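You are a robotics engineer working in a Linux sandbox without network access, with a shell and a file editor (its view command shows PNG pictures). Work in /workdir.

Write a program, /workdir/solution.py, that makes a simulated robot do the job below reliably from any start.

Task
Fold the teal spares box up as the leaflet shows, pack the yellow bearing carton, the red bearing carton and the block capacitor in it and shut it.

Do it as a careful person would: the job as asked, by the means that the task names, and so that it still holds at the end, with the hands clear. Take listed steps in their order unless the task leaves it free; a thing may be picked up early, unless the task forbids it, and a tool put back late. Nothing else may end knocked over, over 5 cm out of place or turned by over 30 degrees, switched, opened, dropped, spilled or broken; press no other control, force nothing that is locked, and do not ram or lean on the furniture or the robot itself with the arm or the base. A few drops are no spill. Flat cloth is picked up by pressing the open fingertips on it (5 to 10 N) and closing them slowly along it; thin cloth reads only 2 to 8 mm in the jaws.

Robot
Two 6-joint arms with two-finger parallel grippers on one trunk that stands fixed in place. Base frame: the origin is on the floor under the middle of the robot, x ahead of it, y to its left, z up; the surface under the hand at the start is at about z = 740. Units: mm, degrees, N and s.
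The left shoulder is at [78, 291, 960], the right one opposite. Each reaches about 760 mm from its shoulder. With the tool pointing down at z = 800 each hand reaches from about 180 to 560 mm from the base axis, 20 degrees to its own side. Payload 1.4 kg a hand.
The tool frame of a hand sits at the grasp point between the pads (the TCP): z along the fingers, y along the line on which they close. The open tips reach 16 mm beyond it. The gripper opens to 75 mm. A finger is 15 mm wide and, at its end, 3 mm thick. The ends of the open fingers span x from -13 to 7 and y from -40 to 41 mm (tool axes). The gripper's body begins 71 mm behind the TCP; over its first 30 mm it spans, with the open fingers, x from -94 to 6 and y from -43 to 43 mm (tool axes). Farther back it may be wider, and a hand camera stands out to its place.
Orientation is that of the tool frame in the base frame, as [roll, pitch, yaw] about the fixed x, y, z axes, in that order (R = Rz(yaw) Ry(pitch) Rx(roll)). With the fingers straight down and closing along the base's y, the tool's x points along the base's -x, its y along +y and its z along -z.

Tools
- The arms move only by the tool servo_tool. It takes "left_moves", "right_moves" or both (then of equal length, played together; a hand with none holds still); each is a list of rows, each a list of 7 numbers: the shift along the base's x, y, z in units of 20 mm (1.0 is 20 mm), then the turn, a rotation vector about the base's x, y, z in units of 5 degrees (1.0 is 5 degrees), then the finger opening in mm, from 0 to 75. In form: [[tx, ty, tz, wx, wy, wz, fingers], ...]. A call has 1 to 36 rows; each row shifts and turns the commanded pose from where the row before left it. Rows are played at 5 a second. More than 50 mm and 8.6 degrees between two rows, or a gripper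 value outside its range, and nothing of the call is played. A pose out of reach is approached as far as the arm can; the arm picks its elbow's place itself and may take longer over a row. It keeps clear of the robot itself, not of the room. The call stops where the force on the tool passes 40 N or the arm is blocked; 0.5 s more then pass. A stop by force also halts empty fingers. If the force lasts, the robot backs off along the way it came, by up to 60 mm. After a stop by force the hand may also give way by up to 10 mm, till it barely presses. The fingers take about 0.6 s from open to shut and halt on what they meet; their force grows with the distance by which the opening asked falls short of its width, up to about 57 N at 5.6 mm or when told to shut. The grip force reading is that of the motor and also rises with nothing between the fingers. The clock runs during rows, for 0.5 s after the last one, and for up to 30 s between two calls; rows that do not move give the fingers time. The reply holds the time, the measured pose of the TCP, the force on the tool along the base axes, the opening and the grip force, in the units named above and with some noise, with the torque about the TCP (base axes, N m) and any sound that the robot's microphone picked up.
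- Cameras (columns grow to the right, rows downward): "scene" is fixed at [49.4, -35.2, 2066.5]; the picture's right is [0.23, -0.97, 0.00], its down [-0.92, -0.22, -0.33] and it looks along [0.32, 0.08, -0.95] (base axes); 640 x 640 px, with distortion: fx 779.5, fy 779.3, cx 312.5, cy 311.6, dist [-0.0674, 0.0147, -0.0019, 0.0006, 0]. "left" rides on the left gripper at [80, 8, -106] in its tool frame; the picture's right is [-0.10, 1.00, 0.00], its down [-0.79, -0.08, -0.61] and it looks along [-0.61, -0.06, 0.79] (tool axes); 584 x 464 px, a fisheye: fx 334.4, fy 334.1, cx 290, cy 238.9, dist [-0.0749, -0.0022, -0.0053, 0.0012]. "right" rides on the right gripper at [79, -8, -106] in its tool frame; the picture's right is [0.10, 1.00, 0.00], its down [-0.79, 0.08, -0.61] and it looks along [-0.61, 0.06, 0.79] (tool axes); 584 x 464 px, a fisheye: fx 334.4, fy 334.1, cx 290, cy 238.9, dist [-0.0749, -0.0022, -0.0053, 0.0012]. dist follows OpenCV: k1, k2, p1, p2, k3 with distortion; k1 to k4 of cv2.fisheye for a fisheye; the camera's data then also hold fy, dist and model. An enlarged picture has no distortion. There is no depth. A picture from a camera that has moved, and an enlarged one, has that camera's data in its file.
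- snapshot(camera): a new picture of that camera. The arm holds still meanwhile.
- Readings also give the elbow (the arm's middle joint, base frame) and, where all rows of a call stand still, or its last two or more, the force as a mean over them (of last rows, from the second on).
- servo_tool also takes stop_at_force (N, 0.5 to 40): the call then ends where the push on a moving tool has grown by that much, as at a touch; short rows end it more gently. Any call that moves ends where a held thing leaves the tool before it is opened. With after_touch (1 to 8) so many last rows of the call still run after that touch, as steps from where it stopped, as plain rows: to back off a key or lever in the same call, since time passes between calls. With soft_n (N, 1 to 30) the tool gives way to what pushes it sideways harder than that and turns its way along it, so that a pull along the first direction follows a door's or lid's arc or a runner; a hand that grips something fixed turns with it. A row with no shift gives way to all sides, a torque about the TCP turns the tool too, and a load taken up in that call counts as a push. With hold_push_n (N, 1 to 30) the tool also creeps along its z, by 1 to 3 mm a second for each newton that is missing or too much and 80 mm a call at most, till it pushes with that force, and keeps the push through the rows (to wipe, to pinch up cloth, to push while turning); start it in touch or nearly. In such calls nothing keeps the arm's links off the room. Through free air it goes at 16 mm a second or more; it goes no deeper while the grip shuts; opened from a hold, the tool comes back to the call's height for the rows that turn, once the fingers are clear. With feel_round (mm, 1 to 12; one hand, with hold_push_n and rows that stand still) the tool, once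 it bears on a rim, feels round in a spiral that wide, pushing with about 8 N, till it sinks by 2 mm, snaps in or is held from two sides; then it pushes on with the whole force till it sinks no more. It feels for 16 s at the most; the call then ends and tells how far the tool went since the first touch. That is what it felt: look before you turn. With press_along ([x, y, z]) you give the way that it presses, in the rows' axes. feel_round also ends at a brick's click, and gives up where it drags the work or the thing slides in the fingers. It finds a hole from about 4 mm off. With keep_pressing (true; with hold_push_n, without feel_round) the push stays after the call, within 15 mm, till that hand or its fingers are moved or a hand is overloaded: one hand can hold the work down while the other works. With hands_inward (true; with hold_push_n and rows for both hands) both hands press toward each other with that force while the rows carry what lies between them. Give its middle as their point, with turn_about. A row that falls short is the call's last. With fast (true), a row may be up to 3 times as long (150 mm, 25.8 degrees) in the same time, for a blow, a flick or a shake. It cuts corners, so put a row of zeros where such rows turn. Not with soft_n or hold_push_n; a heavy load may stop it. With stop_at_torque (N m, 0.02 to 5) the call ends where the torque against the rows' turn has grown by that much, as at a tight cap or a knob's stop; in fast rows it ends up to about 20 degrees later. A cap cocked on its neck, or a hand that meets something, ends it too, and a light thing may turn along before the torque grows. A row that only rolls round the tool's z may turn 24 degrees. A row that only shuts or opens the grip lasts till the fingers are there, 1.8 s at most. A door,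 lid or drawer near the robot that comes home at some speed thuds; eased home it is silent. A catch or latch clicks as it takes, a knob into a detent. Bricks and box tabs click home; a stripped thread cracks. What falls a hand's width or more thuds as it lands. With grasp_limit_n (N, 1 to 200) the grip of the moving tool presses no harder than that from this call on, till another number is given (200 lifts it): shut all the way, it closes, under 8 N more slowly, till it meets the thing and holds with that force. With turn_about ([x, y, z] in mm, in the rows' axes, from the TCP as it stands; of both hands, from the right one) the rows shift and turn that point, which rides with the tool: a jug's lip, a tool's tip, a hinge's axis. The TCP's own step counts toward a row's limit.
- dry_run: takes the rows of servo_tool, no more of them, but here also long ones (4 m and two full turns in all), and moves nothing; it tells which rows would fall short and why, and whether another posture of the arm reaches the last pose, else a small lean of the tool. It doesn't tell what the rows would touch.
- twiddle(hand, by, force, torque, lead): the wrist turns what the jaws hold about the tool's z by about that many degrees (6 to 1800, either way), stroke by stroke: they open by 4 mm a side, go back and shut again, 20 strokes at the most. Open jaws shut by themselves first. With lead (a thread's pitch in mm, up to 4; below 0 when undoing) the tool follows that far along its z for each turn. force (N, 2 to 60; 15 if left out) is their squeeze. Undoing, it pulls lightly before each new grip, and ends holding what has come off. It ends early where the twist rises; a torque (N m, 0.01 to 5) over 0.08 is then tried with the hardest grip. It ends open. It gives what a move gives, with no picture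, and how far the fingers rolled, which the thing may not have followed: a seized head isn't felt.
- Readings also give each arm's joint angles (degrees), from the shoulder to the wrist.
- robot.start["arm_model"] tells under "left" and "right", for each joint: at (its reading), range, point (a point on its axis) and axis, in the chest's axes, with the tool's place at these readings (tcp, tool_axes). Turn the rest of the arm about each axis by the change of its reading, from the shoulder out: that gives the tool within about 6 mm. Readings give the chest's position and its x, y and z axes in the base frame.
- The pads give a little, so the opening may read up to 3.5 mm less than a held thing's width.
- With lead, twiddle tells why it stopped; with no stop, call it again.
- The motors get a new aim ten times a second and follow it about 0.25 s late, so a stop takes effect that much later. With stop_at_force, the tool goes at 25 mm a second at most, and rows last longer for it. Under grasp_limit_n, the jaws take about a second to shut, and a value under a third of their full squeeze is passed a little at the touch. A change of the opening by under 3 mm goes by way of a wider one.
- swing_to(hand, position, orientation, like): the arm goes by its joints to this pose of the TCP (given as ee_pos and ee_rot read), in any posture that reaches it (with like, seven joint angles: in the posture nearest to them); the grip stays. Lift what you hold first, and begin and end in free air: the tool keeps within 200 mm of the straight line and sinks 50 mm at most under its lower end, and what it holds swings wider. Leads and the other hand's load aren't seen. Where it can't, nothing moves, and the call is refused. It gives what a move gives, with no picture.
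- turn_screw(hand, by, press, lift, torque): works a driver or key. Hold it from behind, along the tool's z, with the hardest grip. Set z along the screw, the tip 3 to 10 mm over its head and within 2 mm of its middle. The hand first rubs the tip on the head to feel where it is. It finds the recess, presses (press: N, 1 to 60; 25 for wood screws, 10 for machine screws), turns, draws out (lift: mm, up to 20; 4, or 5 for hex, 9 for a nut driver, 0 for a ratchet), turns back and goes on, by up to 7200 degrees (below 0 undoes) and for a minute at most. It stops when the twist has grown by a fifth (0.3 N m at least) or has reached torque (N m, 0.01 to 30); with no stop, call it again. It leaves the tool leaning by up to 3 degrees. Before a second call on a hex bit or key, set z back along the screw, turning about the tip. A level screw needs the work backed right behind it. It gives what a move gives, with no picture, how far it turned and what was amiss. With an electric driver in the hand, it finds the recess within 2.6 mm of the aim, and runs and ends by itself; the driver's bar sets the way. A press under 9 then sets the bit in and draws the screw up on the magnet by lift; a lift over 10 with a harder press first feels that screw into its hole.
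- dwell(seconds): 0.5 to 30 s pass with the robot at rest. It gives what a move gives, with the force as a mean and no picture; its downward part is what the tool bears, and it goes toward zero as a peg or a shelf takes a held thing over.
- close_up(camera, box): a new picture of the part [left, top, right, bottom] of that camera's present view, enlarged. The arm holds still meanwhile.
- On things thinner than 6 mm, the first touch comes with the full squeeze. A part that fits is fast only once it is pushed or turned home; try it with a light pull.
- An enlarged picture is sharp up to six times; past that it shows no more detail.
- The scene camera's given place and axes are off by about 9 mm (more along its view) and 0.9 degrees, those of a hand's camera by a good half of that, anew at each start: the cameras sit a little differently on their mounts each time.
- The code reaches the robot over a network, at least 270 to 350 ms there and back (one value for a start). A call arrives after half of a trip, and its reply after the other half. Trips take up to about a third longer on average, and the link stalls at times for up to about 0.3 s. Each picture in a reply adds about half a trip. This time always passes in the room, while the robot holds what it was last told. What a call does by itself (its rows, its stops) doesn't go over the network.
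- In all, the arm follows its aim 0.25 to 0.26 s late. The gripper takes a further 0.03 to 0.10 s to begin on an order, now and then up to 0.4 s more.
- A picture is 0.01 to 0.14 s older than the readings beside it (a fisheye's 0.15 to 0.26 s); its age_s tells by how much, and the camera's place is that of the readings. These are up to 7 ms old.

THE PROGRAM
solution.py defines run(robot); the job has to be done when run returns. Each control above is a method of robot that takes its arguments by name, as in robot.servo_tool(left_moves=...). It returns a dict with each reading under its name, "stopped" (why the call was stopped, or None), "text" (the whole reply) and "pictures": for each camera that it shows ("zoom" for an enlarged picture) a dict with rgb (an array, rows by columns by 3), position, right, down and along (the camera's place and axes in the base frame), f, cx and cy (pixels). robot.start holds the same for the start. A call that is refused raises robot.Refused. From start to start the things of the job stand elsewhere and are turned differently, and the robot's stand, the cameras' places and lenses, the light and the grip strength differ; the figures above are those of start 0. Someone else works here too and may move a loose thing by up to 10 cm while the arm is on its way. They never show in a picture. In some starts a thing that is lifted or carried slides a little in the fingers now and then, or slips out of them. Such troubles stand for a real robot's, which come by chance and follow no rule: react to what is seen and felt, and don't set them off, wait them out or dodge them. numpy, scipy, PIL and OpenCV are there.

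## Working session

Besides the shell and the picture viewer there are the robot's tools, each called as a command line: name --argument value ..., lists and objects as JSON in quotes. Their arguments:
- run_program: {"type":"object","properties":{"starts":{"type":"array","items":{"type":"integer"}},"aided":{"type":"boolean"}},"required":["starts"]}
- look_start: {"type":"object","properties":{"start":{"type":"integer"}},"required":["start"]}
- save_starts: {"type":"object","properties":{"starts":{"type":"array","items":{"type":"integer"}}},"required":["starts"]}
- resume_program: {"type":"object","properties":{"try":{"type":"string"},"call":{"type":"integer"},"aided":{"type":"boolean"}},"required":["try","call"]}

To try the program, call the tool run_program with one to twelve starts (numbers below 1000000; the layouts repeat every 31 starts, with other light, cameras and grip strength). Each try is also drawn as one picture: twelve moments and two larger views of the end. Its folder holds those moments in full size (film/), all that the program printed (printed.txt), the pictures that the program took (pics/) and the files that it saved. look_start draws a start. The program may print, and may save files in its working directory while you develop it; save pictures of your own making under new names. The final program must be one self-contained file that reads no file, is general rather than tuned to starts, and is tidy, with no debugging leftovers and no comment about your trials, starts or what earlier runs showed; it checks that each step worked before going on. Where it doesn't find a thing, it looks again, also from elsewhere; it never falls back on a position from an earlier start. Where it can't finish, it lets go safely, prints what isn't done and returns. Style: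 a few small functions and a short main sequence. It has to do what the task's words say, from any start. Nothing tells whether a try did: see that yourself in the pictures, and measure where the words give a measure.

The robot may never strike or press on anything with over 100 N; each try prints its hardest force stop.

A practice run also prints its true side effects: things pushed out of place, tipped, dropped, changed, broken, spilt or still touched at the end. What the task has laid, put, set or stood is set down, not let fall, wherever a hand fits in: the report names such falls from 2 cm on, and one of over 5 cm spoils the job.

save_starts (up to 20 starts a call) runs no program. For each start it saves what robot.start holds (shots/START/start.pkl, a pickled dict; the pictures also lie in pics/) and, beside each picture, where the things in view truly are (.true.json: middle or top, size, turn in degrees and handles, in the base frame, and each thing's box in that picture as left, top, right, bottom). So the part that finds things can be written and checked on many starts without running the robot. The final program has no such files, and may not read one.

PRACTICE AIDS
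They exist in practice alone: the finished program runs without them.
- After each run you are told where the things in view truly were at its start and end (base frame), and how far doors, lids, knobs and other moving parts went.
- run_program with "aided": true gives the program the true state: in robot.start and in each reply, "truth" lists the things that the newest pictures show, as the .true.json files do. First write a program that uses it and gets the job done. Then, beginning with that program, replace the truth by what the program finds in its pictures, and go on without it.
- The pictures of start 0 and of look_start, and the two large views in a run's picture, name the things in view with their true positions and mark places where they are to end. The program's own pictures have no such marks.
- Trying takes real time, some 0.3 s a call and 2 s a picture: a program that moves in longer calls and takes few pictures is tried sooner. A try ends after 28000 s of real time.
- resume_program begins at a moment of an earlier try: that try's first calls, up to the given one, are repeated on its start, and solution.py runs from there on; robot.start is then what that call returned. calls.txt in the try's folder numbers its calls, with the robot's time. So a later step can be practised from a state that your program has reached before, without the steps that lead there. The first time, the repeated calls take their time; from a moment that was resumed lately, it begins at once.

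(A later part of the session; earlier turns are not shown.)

```bash
cd /workdir; cat src/b_box.py
```

```text
# ---------------------------------------------------------------- the box

# A panel hangs on its parent by a crease through the point hinge and lies toward the heading out.
Panel = namedtuple("Panel", "parent hinge out outline")


def both_halves(half):
    return half + [(x, -y) for x, y in half[::-1]]


def blank_panels():
    panels = {
        "floor": Panel(None, (0, 0), 0, both_halves([(71.5, 76.5), (-71.5, 76.5)])),
        "front wall": Panel("floor", (-71.5, 0), 180, both_halves([(-71.5, 77.8), (-119.6, 77.8)])),
        "wall top": Panel("front wall", (-119.6, 0), 180, both_halves([(-119.6, 73.6), (-126.5, 73.6)])),
        "inner wall": Panel("wall top", (-126.5, 0), 180, both_halves(
            [(-126.5, 73.5), (-173, 70.7), (-173, 61), (-175.7, 59), (-175.7, 25), (-173, 23)])),
        "back wall": Panel("floor", (71.5, 0), 0, both_halves([(119.7, 77.8), (71.5, 77.8)])),
        "lid": Panel("back wall", (119.7, 0), 0, both_halves([(252.7, 72), (119.7, 72)])),
        "flap": Panel("lid", (252.7, 0), 0, both_halves([(293, 55.5), (252.7, 66.5)]))}
    for side, sign in (("left", 1), ("right", -1)):
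        for name, parent, hinge, out, outline in (
                ("side", "floor", (0, 76.5), 90, [(68.2, 76.5), (68.2, 124.5), (-68.2, 124.5), (-68.2, 76.5)]),
                ("front ear", side + " side", (-68.2, 100), 180,
                 [(-68.2, 122.7), (-108, 122.7), (-127.8, 112.3), (-127.8, 79.4), (-68.2, 79.4)]),
                ("back ear", side + " side", (68.2, 100), 0,
                 [(68.2, 79.4), (123.3, 79.4), (123.3, 112.3), (104.5, 122.7), (68.2, 122.7)]),
                ("wing", "lid", (200, 72), 90,
                 [(245, 72), (231, 111.7), (170, 111.7), (146, 98), (133, 87), (127.5, 79), (126, 72)])):
            panels[f"{side} {name}"] = Panel(parent, (hinge[0], sign * hinge[1]), sign * out,
                                             [(x, sign * y) for x, y in outline[::sign]])
    return panels


PANELS = blank_panels()
NAMES = list(PANELS)
STRIP = ("front wall", "wall top", "inner wall")
MAP_CORNER = np.array([-200, -150])


def panel_map():
    """The number of the panel at each half millimetre of the flat blank."""
    numbers = np.full((600, 1040), -1, np.int32)
    for number, panel in enumerate(PANELS.values()):
        cv2.fillPoly(numbers, [np.rint((np.array(panel.outline) - MAP_CORNER) * 2).astype("i4")], number)
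    return numbers


PANEL_MAP = panel_map()


def panel_at(points):
    cells = np.rint(np.clip((points[..., :2] - MAP_CORNER) * 2, 0, [1039, 599])).astype(int)
    return PANEL_MAP[cells[..., 1], cells[..., 0]]


def rim_points():
    """Points along the panels' edges: their panels, places and outward normals, and if the edge is a cut one."""
    rim = []
    for number, panel in enumerate(PANELS.values()):
        corners = np.c_[panel.outline, np.full(len(panel.outline), CARD / 2)]
        for first, second in zip(corners, np.roll(corners, -1, 0)):
            length = np.linalg.norm(second - first)
            along = (second - first) / length
            rim += [(number, first + along * far, np.cross(along, UP)) for far in np.arange(4, length - 3, 5)]
    numbers, points, normals = map(np.array, zip(*rim))
    return numbers, points, normals, panel_at(points + 0.8 * normals) < 0


RIM_PANELS, RIM_POINTS, RIM_NORMALS, RIM_CUT = rim_points()
OUTLINES = [np.linspace(corners, np.roll(corners, -1, 0), 10, endpoint=False, axis=1).reshape(-1, 3)
            for corners in (np.pad(panel.outline, ((0, 0), (0, 1))) for panel in PANELS.values())]


def panel_poses(shape):
    """The poses that take each panel from the flat blank to its place. A shape is x, y, heading and the creases' angles."""
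    poses = {None: on_table(shape[:3])}
    for (name, panel), angle in zip(PANELS.items(), [0, *shape[3:]]):
        poses[name] = poses[panel.parent] @ turn(heading(panel.out - 90) * angle, (*panel.hinge, CARD / 2))
    return np.array([poses[name] for name in NAMES])


def first_hit(poses, origin, points):
    """Where the lines from origin through points first meet the card, as a share of the way to the points."""
    nearest = np.full(points.shape[:-1], np.inf)
    for number, back in enumerate(np.linalg.inv(poses)):
        start = carry(back, origin)
        rays = carry(back, points) - start
        share = (CARD * (start[2] > CARD / 2) - start[2]) / (rays[..., 2] + 1e-9)
        meets = (share > 0) & (panel_at(start + share[..., None] * rays) == number)
        nearest = np.where(meets, np.minimum(nearest, share), nearest)
    return nearest


def rim_in_space(poses, origin, lift=CARD / 2):
    """The rim points, lifted on to those faces of the card that look toward origin, with the edges' and the faces' normals."""
    poses = poses[RIM_PANELS]
    points = np.einsum("kij,kj->ki", poses[:, :3, :3], RIM_POINTS) + poses[:, :3, 3]
    faces = poses[:, :3, 2]
    points += faces * np.sign(((origin - points) * faces).sum(1))[:, None] * lift
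    return points, np.einsum("kij,kj->ki", poses[:, :3, :3], RIM_NORMALS), faces


class View:
    """A picture, made ready for finding the card's edges in it."""

    def __init__(self, picture):
        self.picture = picture
        rgb = picture["rgb"].astype("f4")
        self.teal = tealness(rgb)
        self.level = rgb[..., 1] + rgb[..., 2] - 2 * rgb[..., 0]
        self.lit = (cv2.erode(cv2.dilate(rgb.max(-1), np.ones((5, 5))), np.ones((17, 17))) > 6).astype("f4")
        self.card = (self.teal > 0.2) & (self.lit > 0)
        self.table = np.median(rgb[(self.teal < -0.08) & (self.lit > 0)], 0)
        gaudy = ((rgb.min(-1) < 0.45 * rgb[..., 0]) & (self.teal < 0)).astype("u1")
        cartons = cv2.dilate(cv2.erode(gaudy, np.ones((5, 5))), np.ones((35, 35))) > 0
        self.bare = (self.teal < -0.1) & (rgb.sum(-1) > 0.4 * self.table.sum()) & ~cartons

    def rim(self, shape, eye):
        """The rim points that should show as an edge: their numbers, pixels and outward directions."""
        poses, origin = panel_poses(shape), eye[:3, 3]
        points, normals, faces = rim_in_space(poses, origin)
        pixels = project(self.picture, eye, points)
        along = project(self.picture, eye, points + np.cross(normals, faces)) - pixels
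        across = along[:, ::-1] * [1, -1] / (np.linalg.norm(along, axis=1)[:, None] + 1e-9)
        across *= np.sign(((project(self.picture, eye, points + normals) - pixels) * across).sum(1))[:, None]
        sight = (origin - points) / np.linalg.norm(origin - points, axis=1)[:, None]
        beyond = normals - sight * (normals * sight).sum(1)[:, None]
        beyond /= np.linalg.norm(beyond, axis=1)[:, None]
        free = np.isinf(first_hit(poses, origin, points + 2.5 * beyond))
        striped = RIM_CUT & ((normals * sight).sum(1) > 0.55) & (points[:, 2] > TABLE + 10)
        shown = (free | striped) & (first_hit(poses, origin, points) > 0.98) & (sample(self.lit, pixels) > 0.9)
        return np.nonzero(shown)[0], pixels[shown], across[shown]

    def edges(self, pixels, across, reach):
        """How far out from each pixel the teal ends, and whether such an end was found."""
        steps = np.arange(-reach - 6, reach + 6.1, 0.5)
        lines = pixels[:, None] + steps[:, None] * across[:, None]
        aside = across[:, None, ::-1] * [2, -2]
        teal, level = (sum(sample(image, lines + k * aside) for k in (-1, 0, 1)) / 3 for image in (self.teal, self.level))
        ends = (teal[:, 6:-18] > 0.18) & (np.minimum(teal[:, 17:-7], teal[:, 22:-2]) < -0.04)
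        drop = np.where(ends, level[:, 8:-16] - level[:, 16:-8], 0) / (1 + np.abs(steps[12:-12]) / reach)
        best = drop.argmax(1) + 12
        near = np.take_along_axis(level, best[:, None] + np.arange(-6, 7), 1)
        inside, outside = near[:, :2].mean(1)[:, None], near[:, -2:].mean(1)[:, None]
        filled = np.clip((near - outside) / (inside - outside + 1e-6), 0, 1).sum(1)
        return steps[best] + (filled - 6.5) / 2, drop.max(1, initial=0) > 8

    def drawing(self, shape, eye):
        """Where the picture should show the panels' teal faces, and where their brown cut edges."""
        poses, origin = panel_poses(shape), eye[:3, 3]
        drawn = np.zeros(self.teal.shape, "u1")
        for pose, outline in zip(poses, OUTLINES):
            for face in (0, CARD):
                cv2.fillPoly(drawn, [np.rint(project(self.picture, eye, carry(pose, outline + face * UP))).astype("i4")], 1)
        points, normals, faces = rim_in_space(poses, origin, 0)
        cut = RIM_CUT & (((origin - points) * normals).sum(1) > 0) & (first_hit(poses, origin, points + normals) > 0.98)
        strips = [points + along * np.cross(normals, faces) + up * faces for along, up in [(3, 1.4), (-3, 1.4), (-3, -1.4), (3, -1.4)]]
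        for strip in project(self.picture, eye, np.stack(strips, 1)[cut]):
            cv2.fillConvexPoly(drawn, np.rint(strip).astype("i4"), 2)
        return (drawn == 1).astype("u1"), drawn == 2

    def compare(self, shape, eye):
        """The pixels that are teal as they should be, and those that plainly have the wrong colour."""
        faces, cuts = self.drawing(shape, eye)
        near = cv2.dilate(faces, np.ones((71, 71))) > cv2.dilate(faces, np.ones((5, 5)))
        wrong = (self.card & near & ~cuts) | (self.bare & (cv2.erode(faces, np.ones((5, 5))) > 0))
        return self.card & (faces > 0), wrong | (cuts & (cv2.erode(self.card.astype("u1"), np.ones((7, 7))) > 0))


TABLE_COLOUR = np.array([1.19, 1.03, 0.78])
CELL = 4.0
GROUND = np.stack(np.meshgrid(np.arange(80, 900, CELL), np.arange(-560, 560, CELL), [TABLE], indexing="ij"), -1)[:, :, 0]


def colour_gains(picture):
    """The gains that take a camera's colour cast off, judged by the table: the warmest large area before the robot."""
    pixels = project(picture, camera_pose(picture), GROUND[30:125, 40:240].reshape(-1, 3))
    rgb = np.stack([sample(colour, pixels) for colour in cv2.split(cv2.blur(picture["rgb"].astype("f4"), (5, 5)))], 1)
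    rgb = rgb[rgb.min(1) > 5]
    table = np.median(rgb[np.abs(tealness(rgb) - np.percentile(tealness(rgb), 8)) < 0.05], 0)
    return TABLE_COLOUR * table.mean() / table


def balanced(picture, gains):
    return {**picture, "rgb": np.clip(np.rint(picture["rgb"] * gains), 0, 255).astype("u1")}


def search_box(views, shape, turns):
    """The place (x, y, heading) at which the box best covers the teal in some (view, eye) pairs."""
    votes = 0
    for view, eye in views:
        pixels = project(view.picture, eye, GROUND)
        teal = sample(view.teal, pixels) * sample(view.lit, pixels)
        votes = votes + 1.0 * (teal > 0.2) - 1.0 * (teal < -0.1)
    span = np.arange(-320, 321, CELL)
    patch = np.stack(np.meshgrid(span, span, [0], indexing="ij"), -1)[:, :, 0] + [shape[0], shape[1], TABLE]
    cover = np.isfinite(first_hit(panel_poses(shape), views[0][1][:3, 3], patch)).astype("f4")
    stamp = 2 * cover - cv2.dilate(cover, np.ones((11, 11)))
    middle = len(span) // 2
    votes = np.pad(np.clip(votes, -1, 1).astype("f4"), middle)
    best = []
    for angle in turns:
        turned = cv2.warpAffine(stamp, cv2.getRotationMatrix2D((middle, middle), float(angle), 1), stamp.shape)
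        score, cell = cv2.minMaxLoc(cv2.matchTemplate(votes, turned, cv2.TM_CCORR))[1::2]
        best.append((score, *GROUND[cell[1], cell[0], :2], shape[2] + angle))
    return np.array(max(best)[1:])


def standing(shape):
    """The points of the rim that stand above the table."""
    rim = rim_in_space(panel_poses(shape), UP)[0]
    return rim[rim[:, 2] > TABLE + 14]


def gap(points, point):
    """How far, on the table's plane, a point is from the nearest of some points."""
    return np.linalg.norm(points[:, :2] - point[:2], axis=1).min(initial=999)


def reset(state, cover, index, value, spread):
    state[index] = value
    cover[index, :] = cover[:, index] = 0
    cover[index, index] = np.square(spread)


def likely_angles(name):
    """The shapes that a panel, with those that are worked along with it, may be left in."""
    if name == "front wall":
        strips = [(0, 0, 0), (3, 3, 14), (15, 8, 20), (35, 10, 22), (25, 52, 62), (50, 30, 30), (52, 52, 62), (89, 85, 94)]
        return [dict(zip(STRIP, angles)) for angles in strips]
    lids = {"back wall": [(0, 0, 62), (14, 3, 62), *product((28, 46, 62), (4, 16), [62])],
            "lid": [(50, 50, 58), (64, 52, 58), (80, 58, 58), (86, 70, 62), (86, 78, 90), (87, 86, 35), (88, 93, 86)]}
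    if name in lids:
        return [dict(zip(("back wall", "lid", "flap"), angles)) for angles in lids[name]]
    return [{name: angle} for angle in (0, 14, 32, 50, 68, 86, 102) if name in PANELS]


Fit = namedtuple("Fit", "cost surprise mismatch edges guess state cover")


class Tracker:
    """A Kalman filter for the arms' joint offsets and the box's shape, fed by the hand cameras."""

    def __init__(self, arms):
        self.state = np.zeros(15 + len(NAMES) - 1)
        self.cover = np.diag(np.r_[[2.5] * 12, 30, 30, 5, [0.2] * (len(NAMES) - 1)] ** 2)
        self.shape = self.state[12:]
        self.guesses = []
        for number, arm in enumerate(arms.values()):
            arm.offsets = self.state[6 * number:6 * number + 6]

    @property
    def place(self):
        return self.shape[:3].copy()

    @property
    def frame(self):
        return on_table(self.shape)

    def angle(self, name):
        return self.shape[2 + NAMES.index(name)]

    def expect_place(self, place, spread=(30, 30, 10)):
        reset(self.state, self.cover, [12, 13, 14], place, spread)

    def expect_angle(self, name, angle, spread=8.0):
        reset(self.state, self.cover, 14 + NAMES.index(name), angle, spread)

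    def eye(self, arm, view, state=None):
        """Where the camera truly was when it took a picture."""
        first = 6 * HANDS.index(arm.name)
        offsets = (self.state if state is None else state)[first:first + 6]
        joints = solve(arm.name, camera_pose(view.picture) @ np.linalg.inv(arm.lens))
        return chain(arm.name, joints + offsets)[6] @ arm.mount @ arm.lens

    def fit(self, arm, view, guess, search, moved):
        """Explain a picture's edges from a guess of some angles, perhaps searching for the box and taking it as moved."""
        expected, cover = self.state.copy(), self.cover.copy()
        for name, angle in guess.items():
            reset(expected, cover, 14 + NAMES.index(name), angle, 8)
        state = expected.copy()
        if search:
            state[12:15] = search_box([(view, self.eye(arm, view))], state[12:], np.arange(-60, 61, 3))
        if moved:
            reset(expected, cover, [12, 13, 14], state[12:15], [30, 30, 10])
        first = 6 * HANDS.index(arm.name)
        drift = np.r_[np.zeros(12), 1.0, 1.0, 0.4, np.where(np.abs(state[15:]) > 3, 1.0, 0.1)]
        drift[first:first + 6] = 0.15
        prior = np.linalg.inv(cover + np.diag(drift ** 2))

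        def pixels_at(state, numbers):
            eye = self.eye(arm, view, state)
            return project(view.picture, eye, rim_in_space(panel_poses(state[12:]), eye[:3, 3])[0][numbers])

        for reach in (30,) * search + (20, 10, 5, 3, 3):
            numbers, pixels, across = view.rim(state[12:], self.eye(arm, view, state))
            miss, found = view.edges(pixels, across, reach)
            slopes = np.zeros((len(numbers), len(state)))
            for index in np.nonzero(drift > 0.1)[0]:
                nudged = state + 0.01 * (np.arange(len(state)) == index)
                slopes[:, index] = np.clip(((pixels_at(nudged, numbers) - pixels) * across).sum(1) / 0.01, -30, 30)
            noise, step = max(reach / 4, 1.0), np.zeros(len(state))
            for _ in range(6):
                weights = found * np.where(RIM_CUT[numbers], 1, 0.1) / (noise ** 2 + (miss - slopes @ step) ** 2)
                information = prior + slopes.T @ (weights[:, None] * slopes)
                step = np.linalg.solve(information, prior @ (expected - state) + slopes.T @ (weights * miss))
            state += step
        right, wrong = np.sum(view.compare(state[12:], self.eye(arm, view, state)), (1, 2))
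        surprise = (state - expected) @ prior @ (state - expected) / 2 + 8 * moved
        return Fit(wrong / 40 + surprise + 8 * len(guess) ** 0.5, surprise, wrong / (right + 1), found.sum(), guess, state,
                   np.linalg.inv(information))

    def rivals(self, arm, view, state):
        """The guesses that would best mend what a state leaves unexplained in a picture."""
        eye = self.eye(arm, view, state)
        wrong, gains = view.compare(state[12:], eye)[1], []
        for guess in self.guesses if wrong.sum() > 250 else []:
            shape = [*state[12:15], *(guess.get(name, angle) for name, angle in zip(NAMES[1:], state[15:]))]
            other = view.compare(shape, eye)[1]
            gains.append(((wrong > other).sum() - 0.3 * (other > wrong).sum(), guess))
        return [guess for gain, guess in sorted(gains, key=lambda pair: -pair[0])[:3] if gain > 120]

    def explain(self, arm, view, *how):
        """Fit a picture as expected, then with other angles for as long as that helps."""
        best = self.fit(arm, view, {}, *how)
        for _ in range(3):
            fits = [self.fit(arm, view, {**best.guess, **guess}, *how) for guess in self.rivals(arm, view, best.state)]
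            if all(fit.cost > best.cost - 1 for fit in fits):
                break
            best = min(fits, key=lambda fit: fit.cost)
        return best

    def update(self, arm, view):
        """Take in a picture, going on from whichever explanation of it fits best."""
        fits = []
        for search, moved in ((False, False), (True, False), (True, True)):
            fits.append(self.explain(arm, view, search, moved))
            best = min(fits, key=lambda fit: fit.cost)
            if best.edges > 60 and best.mismatch < 0.03 and best.surprise < 16:
                break
        self.best, self.last = best, (int(best.edges), round(100 * float(best.mismatch), 1), [round(fit.cost) for fit in fits] + list(best.guess.values()))  #dbg
        if best.edges < 30 or best.mismatch > 0.25:
            raise Trouble("the box does not show as expected")
        self.state[:], self.cover = best.state, best.cover
```

```bash
cd /workdir; cat src/c_cell.py
```

```text
# ---------------------------------------------------------------- moving and looking

CRUISE = TABLE + 85
LEAFLET = (570, -30)  # the hands keep out of the table's far left part beyond this corner, where the leaflet stands
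WALL = 465  # the room's wall may stand this far to the left
HOMES = {"left": Way(aim((330, 290, CRUISE + 60), 180), OPEN), "right": Way(aim((330, -290, CRUISE + 60), 180), OPEN)}


def other_hand(hand):
    return HANDS[hand == "left"]


def leaflet_gap(points, free=0.0):
    """How far points are from where the leaflet may stand; up to x = free it is known not to."""
    return np.maximum(max(free, LEAFLET[0]) + 0.3 * (points[..., 2] - TABLE) - points[..., 0], LEAFLET[1] - points[..., 1])


def trunk_gap(points):
    """How far the balls of an arm stay from the robot's chest and shoulders."""
    x, y, z = np.moveaxis(points, -1, 0)
    gaps = np.minimum(np.maximum(x - 165, z - 868), np.maximum(np.hypot(x - 60, np.abs(y) - 300) - 66, z - 1050))
    return (gaps - BALLS[:, 4]).min(-1)


def comfort(hand, poses, x=0.0, y=0.0):
    """How far, in about mm, an arm stays from its joints' limits, the trunk, the wall and the leaflet at each pose.

    A thing that lies at x, y shows that there is room round it.
    """
    points = balls(hand, solve(hand, np.asarray(poses)))
    gaps = np.minimum(max(WALL, y + 90) - points[..., 1], leaflet_gap(points, (x + 45) * (y > LEAFLET[1]))) - BALLS[:, 4]
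    return np.min([2 * joint_margins(hand, poses), trunk_gap(points), gaps.min(-1)], 0)


def route(hand, start, end, height):
    """Way points from one free pose to another; where they lie apart, above a height and round the leaflet."""
    if np.linalg.norm((end.pose - start.pose)[:2, 3]) < 12 and np.linalg.norm(turn_between(start.pose, end.pose)) < 12:
        return line(start, end, 25)
    first, last = (shift(UP * max(height - way.pose[2, 3], 0)) @ way.pose for way in (start, end))
    joints = solve(hand, np.array([first, last]), 17)
    count = int(max(np.linalg.norm((last - first)[:3, 3]) / 40, np.linalg.norm(np.ptp(joints, axis=0)[3:]) / 8)) + 1
    ways = [Way(first, start.width)]
    for share in np.arange(1, count + 1) / count:
        pose = chain(hand, joints[0] + share * (joints[1] - joints[0]))[6]
        x, y, z = blend(first, last, share)[:3, 3]
        pose[:3, 3] = x if share == 1 else min(x, LEAFLET[0] - 55 + 1.5 * max(LEAFLET[1] - 30 - y, 0)), y, z
        ways.append(Way(pose, end.width))
    return line(start, ways[0], 25) + ways[1:] + line(ways[-1], end, 20)


def side_by_side(routes):
    """The way points of the hands as pairs; a hand that is done waits."""
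    length = max(map(len, routes.values()))
    return [{hand: ways[min(step, len(ways) - 1)] for hand, ways in routes.items()} for step in range(length)]


class Cell:
    """The robot and what it knows of the box."""

    def __init__(self, robot):
        self.robot = robot
        self.arms = {hand: Arm(hand, robot.start) for hand in HANDS}
        self.gains = {camera: colour_gains(picture) for camera, picture in robot.start["pictures"].items()}
        self.box = Tracker(self.arms)
        self.cruise = dict.fromkeys(HANDS, CRUISE)
        self.shunned = set()
        self.holder = None
        self.items = {}
        self.fallen = set()
        self.clicks = 0
        self.trouble = None

    def play(self, routes, grip=200):
        """Play the hands' way points together."""
        rows = {hand: [] for hand in routes}
        for ways in side_by_side(routes):
            parts = {hand: self.arms[hand].rows(way) for hand, way in ways.items()}
            for hand, part in parts.items():
                rows[hand] += part + [[0] * 6 + part[0][6:]] * (max(map(len, parts.values())) - len(part))
        for first in range(0, max(map(len, rows.values())), 36):
            moves = {hand + "_moves": part[first:first + 36] for hand, part in rows.items()}
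            reply = self.robot.servo_tool(**moves, grasp_limit_n=grip)
            for arm in self.arms.values():
                arm.read(reply)
            self.robot.played(self, routes, first + 36 >= max(map(len, rows.values())))  #dbg
            self.clicks += reply["text"].count("click")
            if reply["stopped"]:
                for arm in self.arms.values():
                    arm.restart()
                raise Trouble("a move was stopped: " + reply["stopped"])
            if "hand out of reach" in reply["text"]:
                for arm in self.arms.values():
                    if np.linalg.norm((arm.way.pose - arm.pose)[:3, 3]) > 15:
                        arm.restart()
                    arm.adrift = True
                self.robot.say(reply["text"][reply["text"].index("hand out of reach") - 30:][:200])  #dbg
                raise Trouble("a hand could not get where it should")

    def move(self, plans, step=6.0, wait=0, grip=200):
        """Move hands in step through way points, by so many mm a row; a holding hand leans against the other's push."""
        if self.holder and self.holder not in plans:
            hold, (ways,) = self.arms[self.holder].way, plans.values()
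            plans = {**plans, self.holder: [hold._replace(push=np.r_[-way.push[:2] / 2, hold.push[2:]]) for way in ways]}
        routes = {hand: [self.arms[hand].way] for hand in plans}
        for goals in side_by_side(plans):
            count = max(steps_between(routes[hand][-1], goal, step) for hand, goal in goals.items())
            for hand, goal in goals.items():
                routes[hand] += between(routes[hand][-1], goal, count)
        self.play({hand: ways[1:] + ways[-1:] * wait for hand, ways in routes.items()}, grip)

    def settle(self, arm):
        """In free air, make the robot's command a known one again by naming it outright."""
        arm.restart()
        angles = Rotation.from_matrix(arm.command[:3, :3]).as_euler("xyz", degrees=True)
        with suppress(self.robot.Refused):
            arm.read(self.robot.swing_to(hand=arm.name, position=arm.command[:3, 3].tolist(), orientation=angles.tolist()))
            arm.adrift = False

    def room(self, stages):
        """The routes for stages of goals, and how near the arms come to each other on them."""
        now = {hand: arm.way for hand, arm in self.arms.items()}
        plans, passed = [], []
        for goals in stages:
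            plans.append({hand: route(hand, now[hand], goal, self.cruise[hand]) for hand, goal in goals.items()})
            for ways in side_by_side(plans[-1]):
                now.update(ways)
                joints = np.array([solve(hand, now[hand].pose) for hand in HANDS])
                passed += [joints, joints - [arm.offsets for arm in self.arms.values()]]
        return clearance(*np.moveaxis(passed, 1, 0)).min(), plans

    def travel(self, **goals):
        """Take free hands to poses in free air, together or in turn, as keeps the arms apart."""
        for hand in goals:
            if self.arms[hand].adrift:
                self.settle(self.arms[hand])
        turns = [{hand: goal} for hand, goal in goals.items()]
        choices = [[goals], turns, turns[::-1]]
        if len(goals) == 2:
            choices += [[{hand: HOMES[hand]}] + order for hand, order in zip(goals, (turns[::-1], turns))]
        options = []
        for stages in choices:
            options.append(self.room(stages))
            if options[-1][0] > 22:
                break
        for routes in max(options, key=lambda option: option[0])[1]:
            self.play({hand: ways + ways[-1:] for hand, ways in routes.items()})

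    def send(self, hand, goal):
        """Take one hand to a pose and the other out of its way."""
        self.travel(**{hand: goal, other_hand(hand): HOMES[other_hand(hand)]})

    def picture(self, camera):
        reply = self.robot.snapshot(camera=camera)
        self.clicks += reply["text"].count("click")
        return View(balanced(reply["pictures"][camera], self.gains[camera]))

    def first_views(self):
        return {camera: View(balanced(picture, self.gains[camera])) for camera, picture in self.robot.start["pictures"].items()}

    def look(self, hand):
        """Bring the box's shape up to date from a hand's camera."""
        view = self.picture(hand)
        self.robot.looking(self, hand, view)  #dbg
        self.box.update(self.arms[hand], view)
        self.robot.looked(self, hand)  #dbg

    def sight(self, hand):
        """The box's frame as a hand finds it now; it has to be about where it was expected."""
        expected = self.box.place
        self.look(hand)
        if np.linalg.norm((self.box.place - expected) * [1, 1, 2.6]) > 40:
            raise Trouble("the box is not where it was")
        return self.box.frame


def way_in(frame, pose, width, force=(0, 0, 0), finger=0.0):
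    """A way point from a pose and force in a frame, both meant for a point so far along the jaws."""
    pose, force = frame @ pose, frame[:3, :3] @ force
    return Way(pose @ shift([0, -finger, 0]), width, np.r_[force, np.cross(pose[:3, 1] * finger, force)])


def overlooking(hand, point):
    """The way point of an open hand at a point, with its camera toward its shoulder."""
    x, y, _ = SHOULDERS[hand] - point
    return Way(aim(point, np.degrees(np.arctan2(y, x)), np.interp(np.hypot(x, y), [420, 600], [0, 28])), OPEN)


def shifted(way, vector):
    return Way(shift(vector) @ way.pose, way.width)


def raised(way, height):
    return shifted(way, UP * height)


def press_down(cell, goals):
    """Lower hands gently on to what lies under them and build up their push."""
    cell.move({hand: [raised(way, 9)] for hand, way in goals.items()}, step=16)
    cell.move({hand: [raised(way, 0), way._replace(push=way.push / 6), way] for hand, way in goals.items()}, step=3.5)


def let_go(cell, hands, height):
    """Ease the hands' push off where they stand, and lift them."""
    plans, cell.holder = {}, None
    for hand in hands:
        arm = cell.arms[hand]
        eased = raised(arm.way, 0)
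        eased.pose[:2, 3] = arm.pose[:2, 3]
        plans[hand] = [eased, raised(eased, 6), raised(eased, height)]
    cell.move(plans, step=18)


def lifting_off(arm, height):
    eased = Way(arm.pose, min(arm.width + 12, OPEN))
    return [eased._replace(width=arm.way.width), eased, eased, raised(eased, max(height - eased.pose[2, 3], 0))]


def withdraw(cell):
    """Let go of whatever the hands touch, and lift them straight up."""
    cell.holder = None
    for hands in (HANDS, HANDS[:1], HANDS[1:], HANDS):
        with suppress(Trouble):
            cell.move({hand: lifting_off(cell.arms[hand], cell.cruise[hand]) for hand in hands}, step=10)
            if hands == HANDS:
                return


@contextmanager
def recovering(cell):
    """Go on after something that fails, with both hands withdrawn."""
    try:
        yield
    except Trouble as trouble:
        cell.robot.say("TROUBLE", trouble, getattr(cell.box, "last", ""))  #dbg
        cell.robot.film()  #dbg
        cell.trouble = trouble
        withdraw(cell)


def persist(cell, action, check, tries=4):
    """Repeat an action till a check shows that it has worked."""
    for _ in range(tries):
        cell.trouble = Trouble("it did not come out as it should")
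        with recovering(cell):
            action()
        with recovering(cell):
            if check():
                return
        cell.robot.say("AGAIN") if tries < 10 else 0  #dbg
    raise Stuck(cell.trouble)


def look_down(cell, hand):
    cell.send(hand, overlooking(hand, carry(cell.box.frame, (-20, 0, 215))))
    cell.look(hand)


def survey(cell, hand):
    """Look at the box from where a hand is, or else from high above it with either hand."""
    with suppress(Trouble):
        return cell.look(hand)
    cell.robot.say("SURVEY", cell.box.last)  #dbg
    with suppress(Trouble):
        return look_down(cell, hand)
    return look_down(cell, other_hand(hand))


def sweep(cell, hand, ways, stride):
    """Lead a hand along an arc, a stride ahead of where it has got to, and push harder when it falls behind."""
    def progress():
        return np.argmin([np.linalg.norm((way.pose - cell.arms[hand].pose)[:3, 3]) for way in ways])

    last, done, effort = len(ways) - 1, progress(), 1.0
    for _ in range(last // stride + 12):
        target = min(done + stride, last)
        middle = ways[(done + target + 1) // 2]
        push = middle.push * min(effort, 22 / np.linalg.norm(middle.push[:3]))
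        cell.move({hand: [middle._replace(push=push), ways[target]._replace(push=push)]}, step=9)
        done = progress()
        cell.robot.say("   sweep", target, done, effort)  #dbg
        if done > target + 70:
            raise Trouble("a finger slipped off a panel")
        if done >= last - 3 or (done >= last - 7 and effort > 1.15):
            return
        effort = np.clip(effort + (target - done - 1) / (3 * stride), 0.8, 2.6)
    raise Trouble("a panel would not bend far enough")


def learn_mount(cell, hand):
    """Learn a camera's place on its hand from the fingers, seen alike against two parts of the blank."""
    arm, seen = cell.arms[hand], []
    for spot in ((0, 0), (12, 12), (-12, -12), (-30, 0), (30, 0), (0, 25), (0, -25), (170, 0), (190, 0)):
        with recovering(cell):
            cell.send(hand, overlooking(hand, carry(cell.box.frame, (*spot, 55))))
        zoom = balanced(cell.robot.close_up(camera=hand, box=[130, 95, 460, 390])["pictures"]["zoom"], cell.gains[hand])
        ends = [find_finger_end(zoom, pixel) for pixel in project(zoom, arm.lens, FINGER_ENDS)]
        cell.robot.say("ends", hand, ends)  #dbg
        if any(end is None for end in ends):
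            view = cell.picture(hand)
            cell.box.expect_place(search_box([(view, cell.box.eye(arm, view))], cell.box.shape, np.arange(-180, 180, 4)))
            continue
        for earlier in seen:
            if np.abs(earlier - ends).max() < 1.3:
                arm.mount = fit_mount(zoom, arm.lens, (earlier + ends) / 2)
                return
        seen.append(np.array(ends))
    raise Trouble("the fingers were not seen against the blank")


def find_box(cell):
    """Find the flat blank in the first pictures, then with each hand from near by."""
    views = [(view, camera_pose(view.picture)) for view in cell.first_views().values()]
    cell.box.expect_place(search_box(views, cell.box.shape, np.arange(-180, 180, 4)))
    for hand in HANDS:
        learn_mount(cell, hand)
        survey(cell, hand)


# ---------------------------------------------------------------- sliding the blank

PRESS_SPOTS = [(0, 0), (-45, 0), (-150, 0), (-150, 45), (-150, -45), (95, 0), (170, 0), (225, 0),
               (0, 100), (0, -100), (-95, 100), (-95, -100), (92, 100), (92, -100)]
TABLE_NEAR = 280


def swept_by(path):
    """The points of the table that the flat blank covers along a path."""
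    points = np.r_[RIM_POINTS[::2], np.pad(PRESS_SPOTS, ((0, 0), (0, 1)))]
    return np.concatenate([carry(on_table(place), points) for place in path])


def slide_path(start, goal):
    """Places from a start to a goal, in a bow that keeps the lid's end from swinging out toward the leaflet."""
    goal = np.r_[goal[:2], start[2] + wrap(goal[2] - start[2])]
    straight = np.linspace(start, goal, int(np.linalg.norm((goal - start) * [1, 1, 2.6]) / 10) + 2)
    bow = np.outer(np.sin(np.linspace(0, np.pi, len(straight))), [-0.55, -0.83, 0])
    known = swept_by([start, goal])[:, :2] + 6
    for depth in range(0, 200, 10):
        path = straight + depth * bow
        points = swept_by(path[::2])
        if (points[leaflet_gap(points) < 0, None, :2] < known).all(-1).any(-1).all() or path[:, 0].min() < 290:
            break
    return path


def pressing(hand, path, spot, force=14.0):
    """The poses and pushes of a hand that takes a spot of the blank along a path, leaning back where it is far."""
    track = np.array([carry(on_table(place), (*spot, CARD)) for place in path])
    reach, ahead = SHOULDERS[hand] - track, np.gradient(track, axis=0)
    leans = np.interp(np.hypot(reach[:, 0], reach[:, 1]), [400, 520], [0, 14])
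    poses = [aim(point, 180, 0, lean, np.degrees(np.arctan2(y, x))) for point, lean, (x, y, _) in zip(track, leans, reach)]
    pushes = force * (0.62 * ahead / (np.linalg.norm(ahead, axis=1)[:, None] + 1e-9) - UP)
    return np.array(poses), np.pad(pushes, ((0, 0), (0, 3)))


def postures(arm, path, spot):
    """Along a path: whether a hand can press on a spot, and its commanded joints when lifted, in touch and pushing."""
    poses, pushes = pressing(arm.name, path, spot)
    lifted, joints = shift(UP * (CRUISE - TABLE)) @ poses, solve(arm.name, poses)
    commands = np.array([solve(arm.name, lifted, 17), joints, joints + give(arm.name, joints, pushes)]) - arm.offsets
    usable = (joint_margins(arm.name, poses) > 10) & (joint_margins(arm.name, lifted) > -4) & (poses[:, 0, 3] > TABLE_NEAR)
    return usable & (trunk_gap(balls(arm.name, commands)).min(0) > 8), commands


def plan_stroke(cell, path):
    """How far along a path two hands can take the blank at best, and by which spots; those that have failed come last."""
    lefts, rights = ({spot: postures(arm, path, spot) for spot in PRESS_SPOTS} for arm in cell.arms.values())
    options = []
    for (left, (left_can, left_joints)), (right, (right_can, right_joints)) in product(lefts.items(), rights.items()):
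        span = np.linalg.norm(np.subtract(left, right))
        if span > 165 and left_can[0] and right_can[0]:
            count = np.argmin(np.r_[left_can & right_can & (clearance(left_joints, right_joints).min(0) > 18), False])
            if count > 1 and clearance(left_joints[:2, None, 0], right_joints[:2, 0]).min() > 14:
                failed = len(cell.shunned & {*zip(HANDS, (left, right))})
                options.append((-failed, count, min(span, 300) - abs(left[1]) - abs(right[1]), left, right))
    if not options:
        raise Trouble("the blank cannot be reached with both hands")
    _, count, _, *spots = max(options)
    return count, dict(zip(HANDS, spots))


def slide(cell, goal):
    """Take the flat blank one stroke toward a place by pressing on it with both hands."""
    start = cell.box.place
    path = slide_path(start, goal + [0, 0, np.clip(0.2 * wrap(goal[2] - start[2]), -8, 8)])
    count, spots = plan_stroke(cell, path)
    cell.shunned.update(spots.items())
    cell.robot.say("slide", start, path[count - 1], count, len(path), *spots.values())  #dbg
    cell.travel(**{hand: Way(shift(UP * 40) @ pressing(hand, path, spot)[0][0], 0) for hand, spot in spots.items()})
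    landing, stroke = {}, {}
    for hand, spot in spots.items():
        cell.sight(hand)
        poses, pushes = pressing(hand, path[:count] + np.linspace(cell.box.place - start, [0, 0, 0], count), spot)
        landing[hand] = Way(poses[0], 0, pushes[0] * [0, 0, 1, 0, 0, 0])
        stroke[hand] = [Way(pose, 0, push) for pose, push in zip(poses, pushes)]
        stroke[hand] += stroke[hand][-1:] + [landing[hand]._replace(pose=poses[-1])]
    press_down(cell, landing)
    cell.box.expect_place(path[count - 1])
    cell.move(stroke, step=8)
    cell.shunned.clear()
    let_go(cell, HANDS, 40)
```

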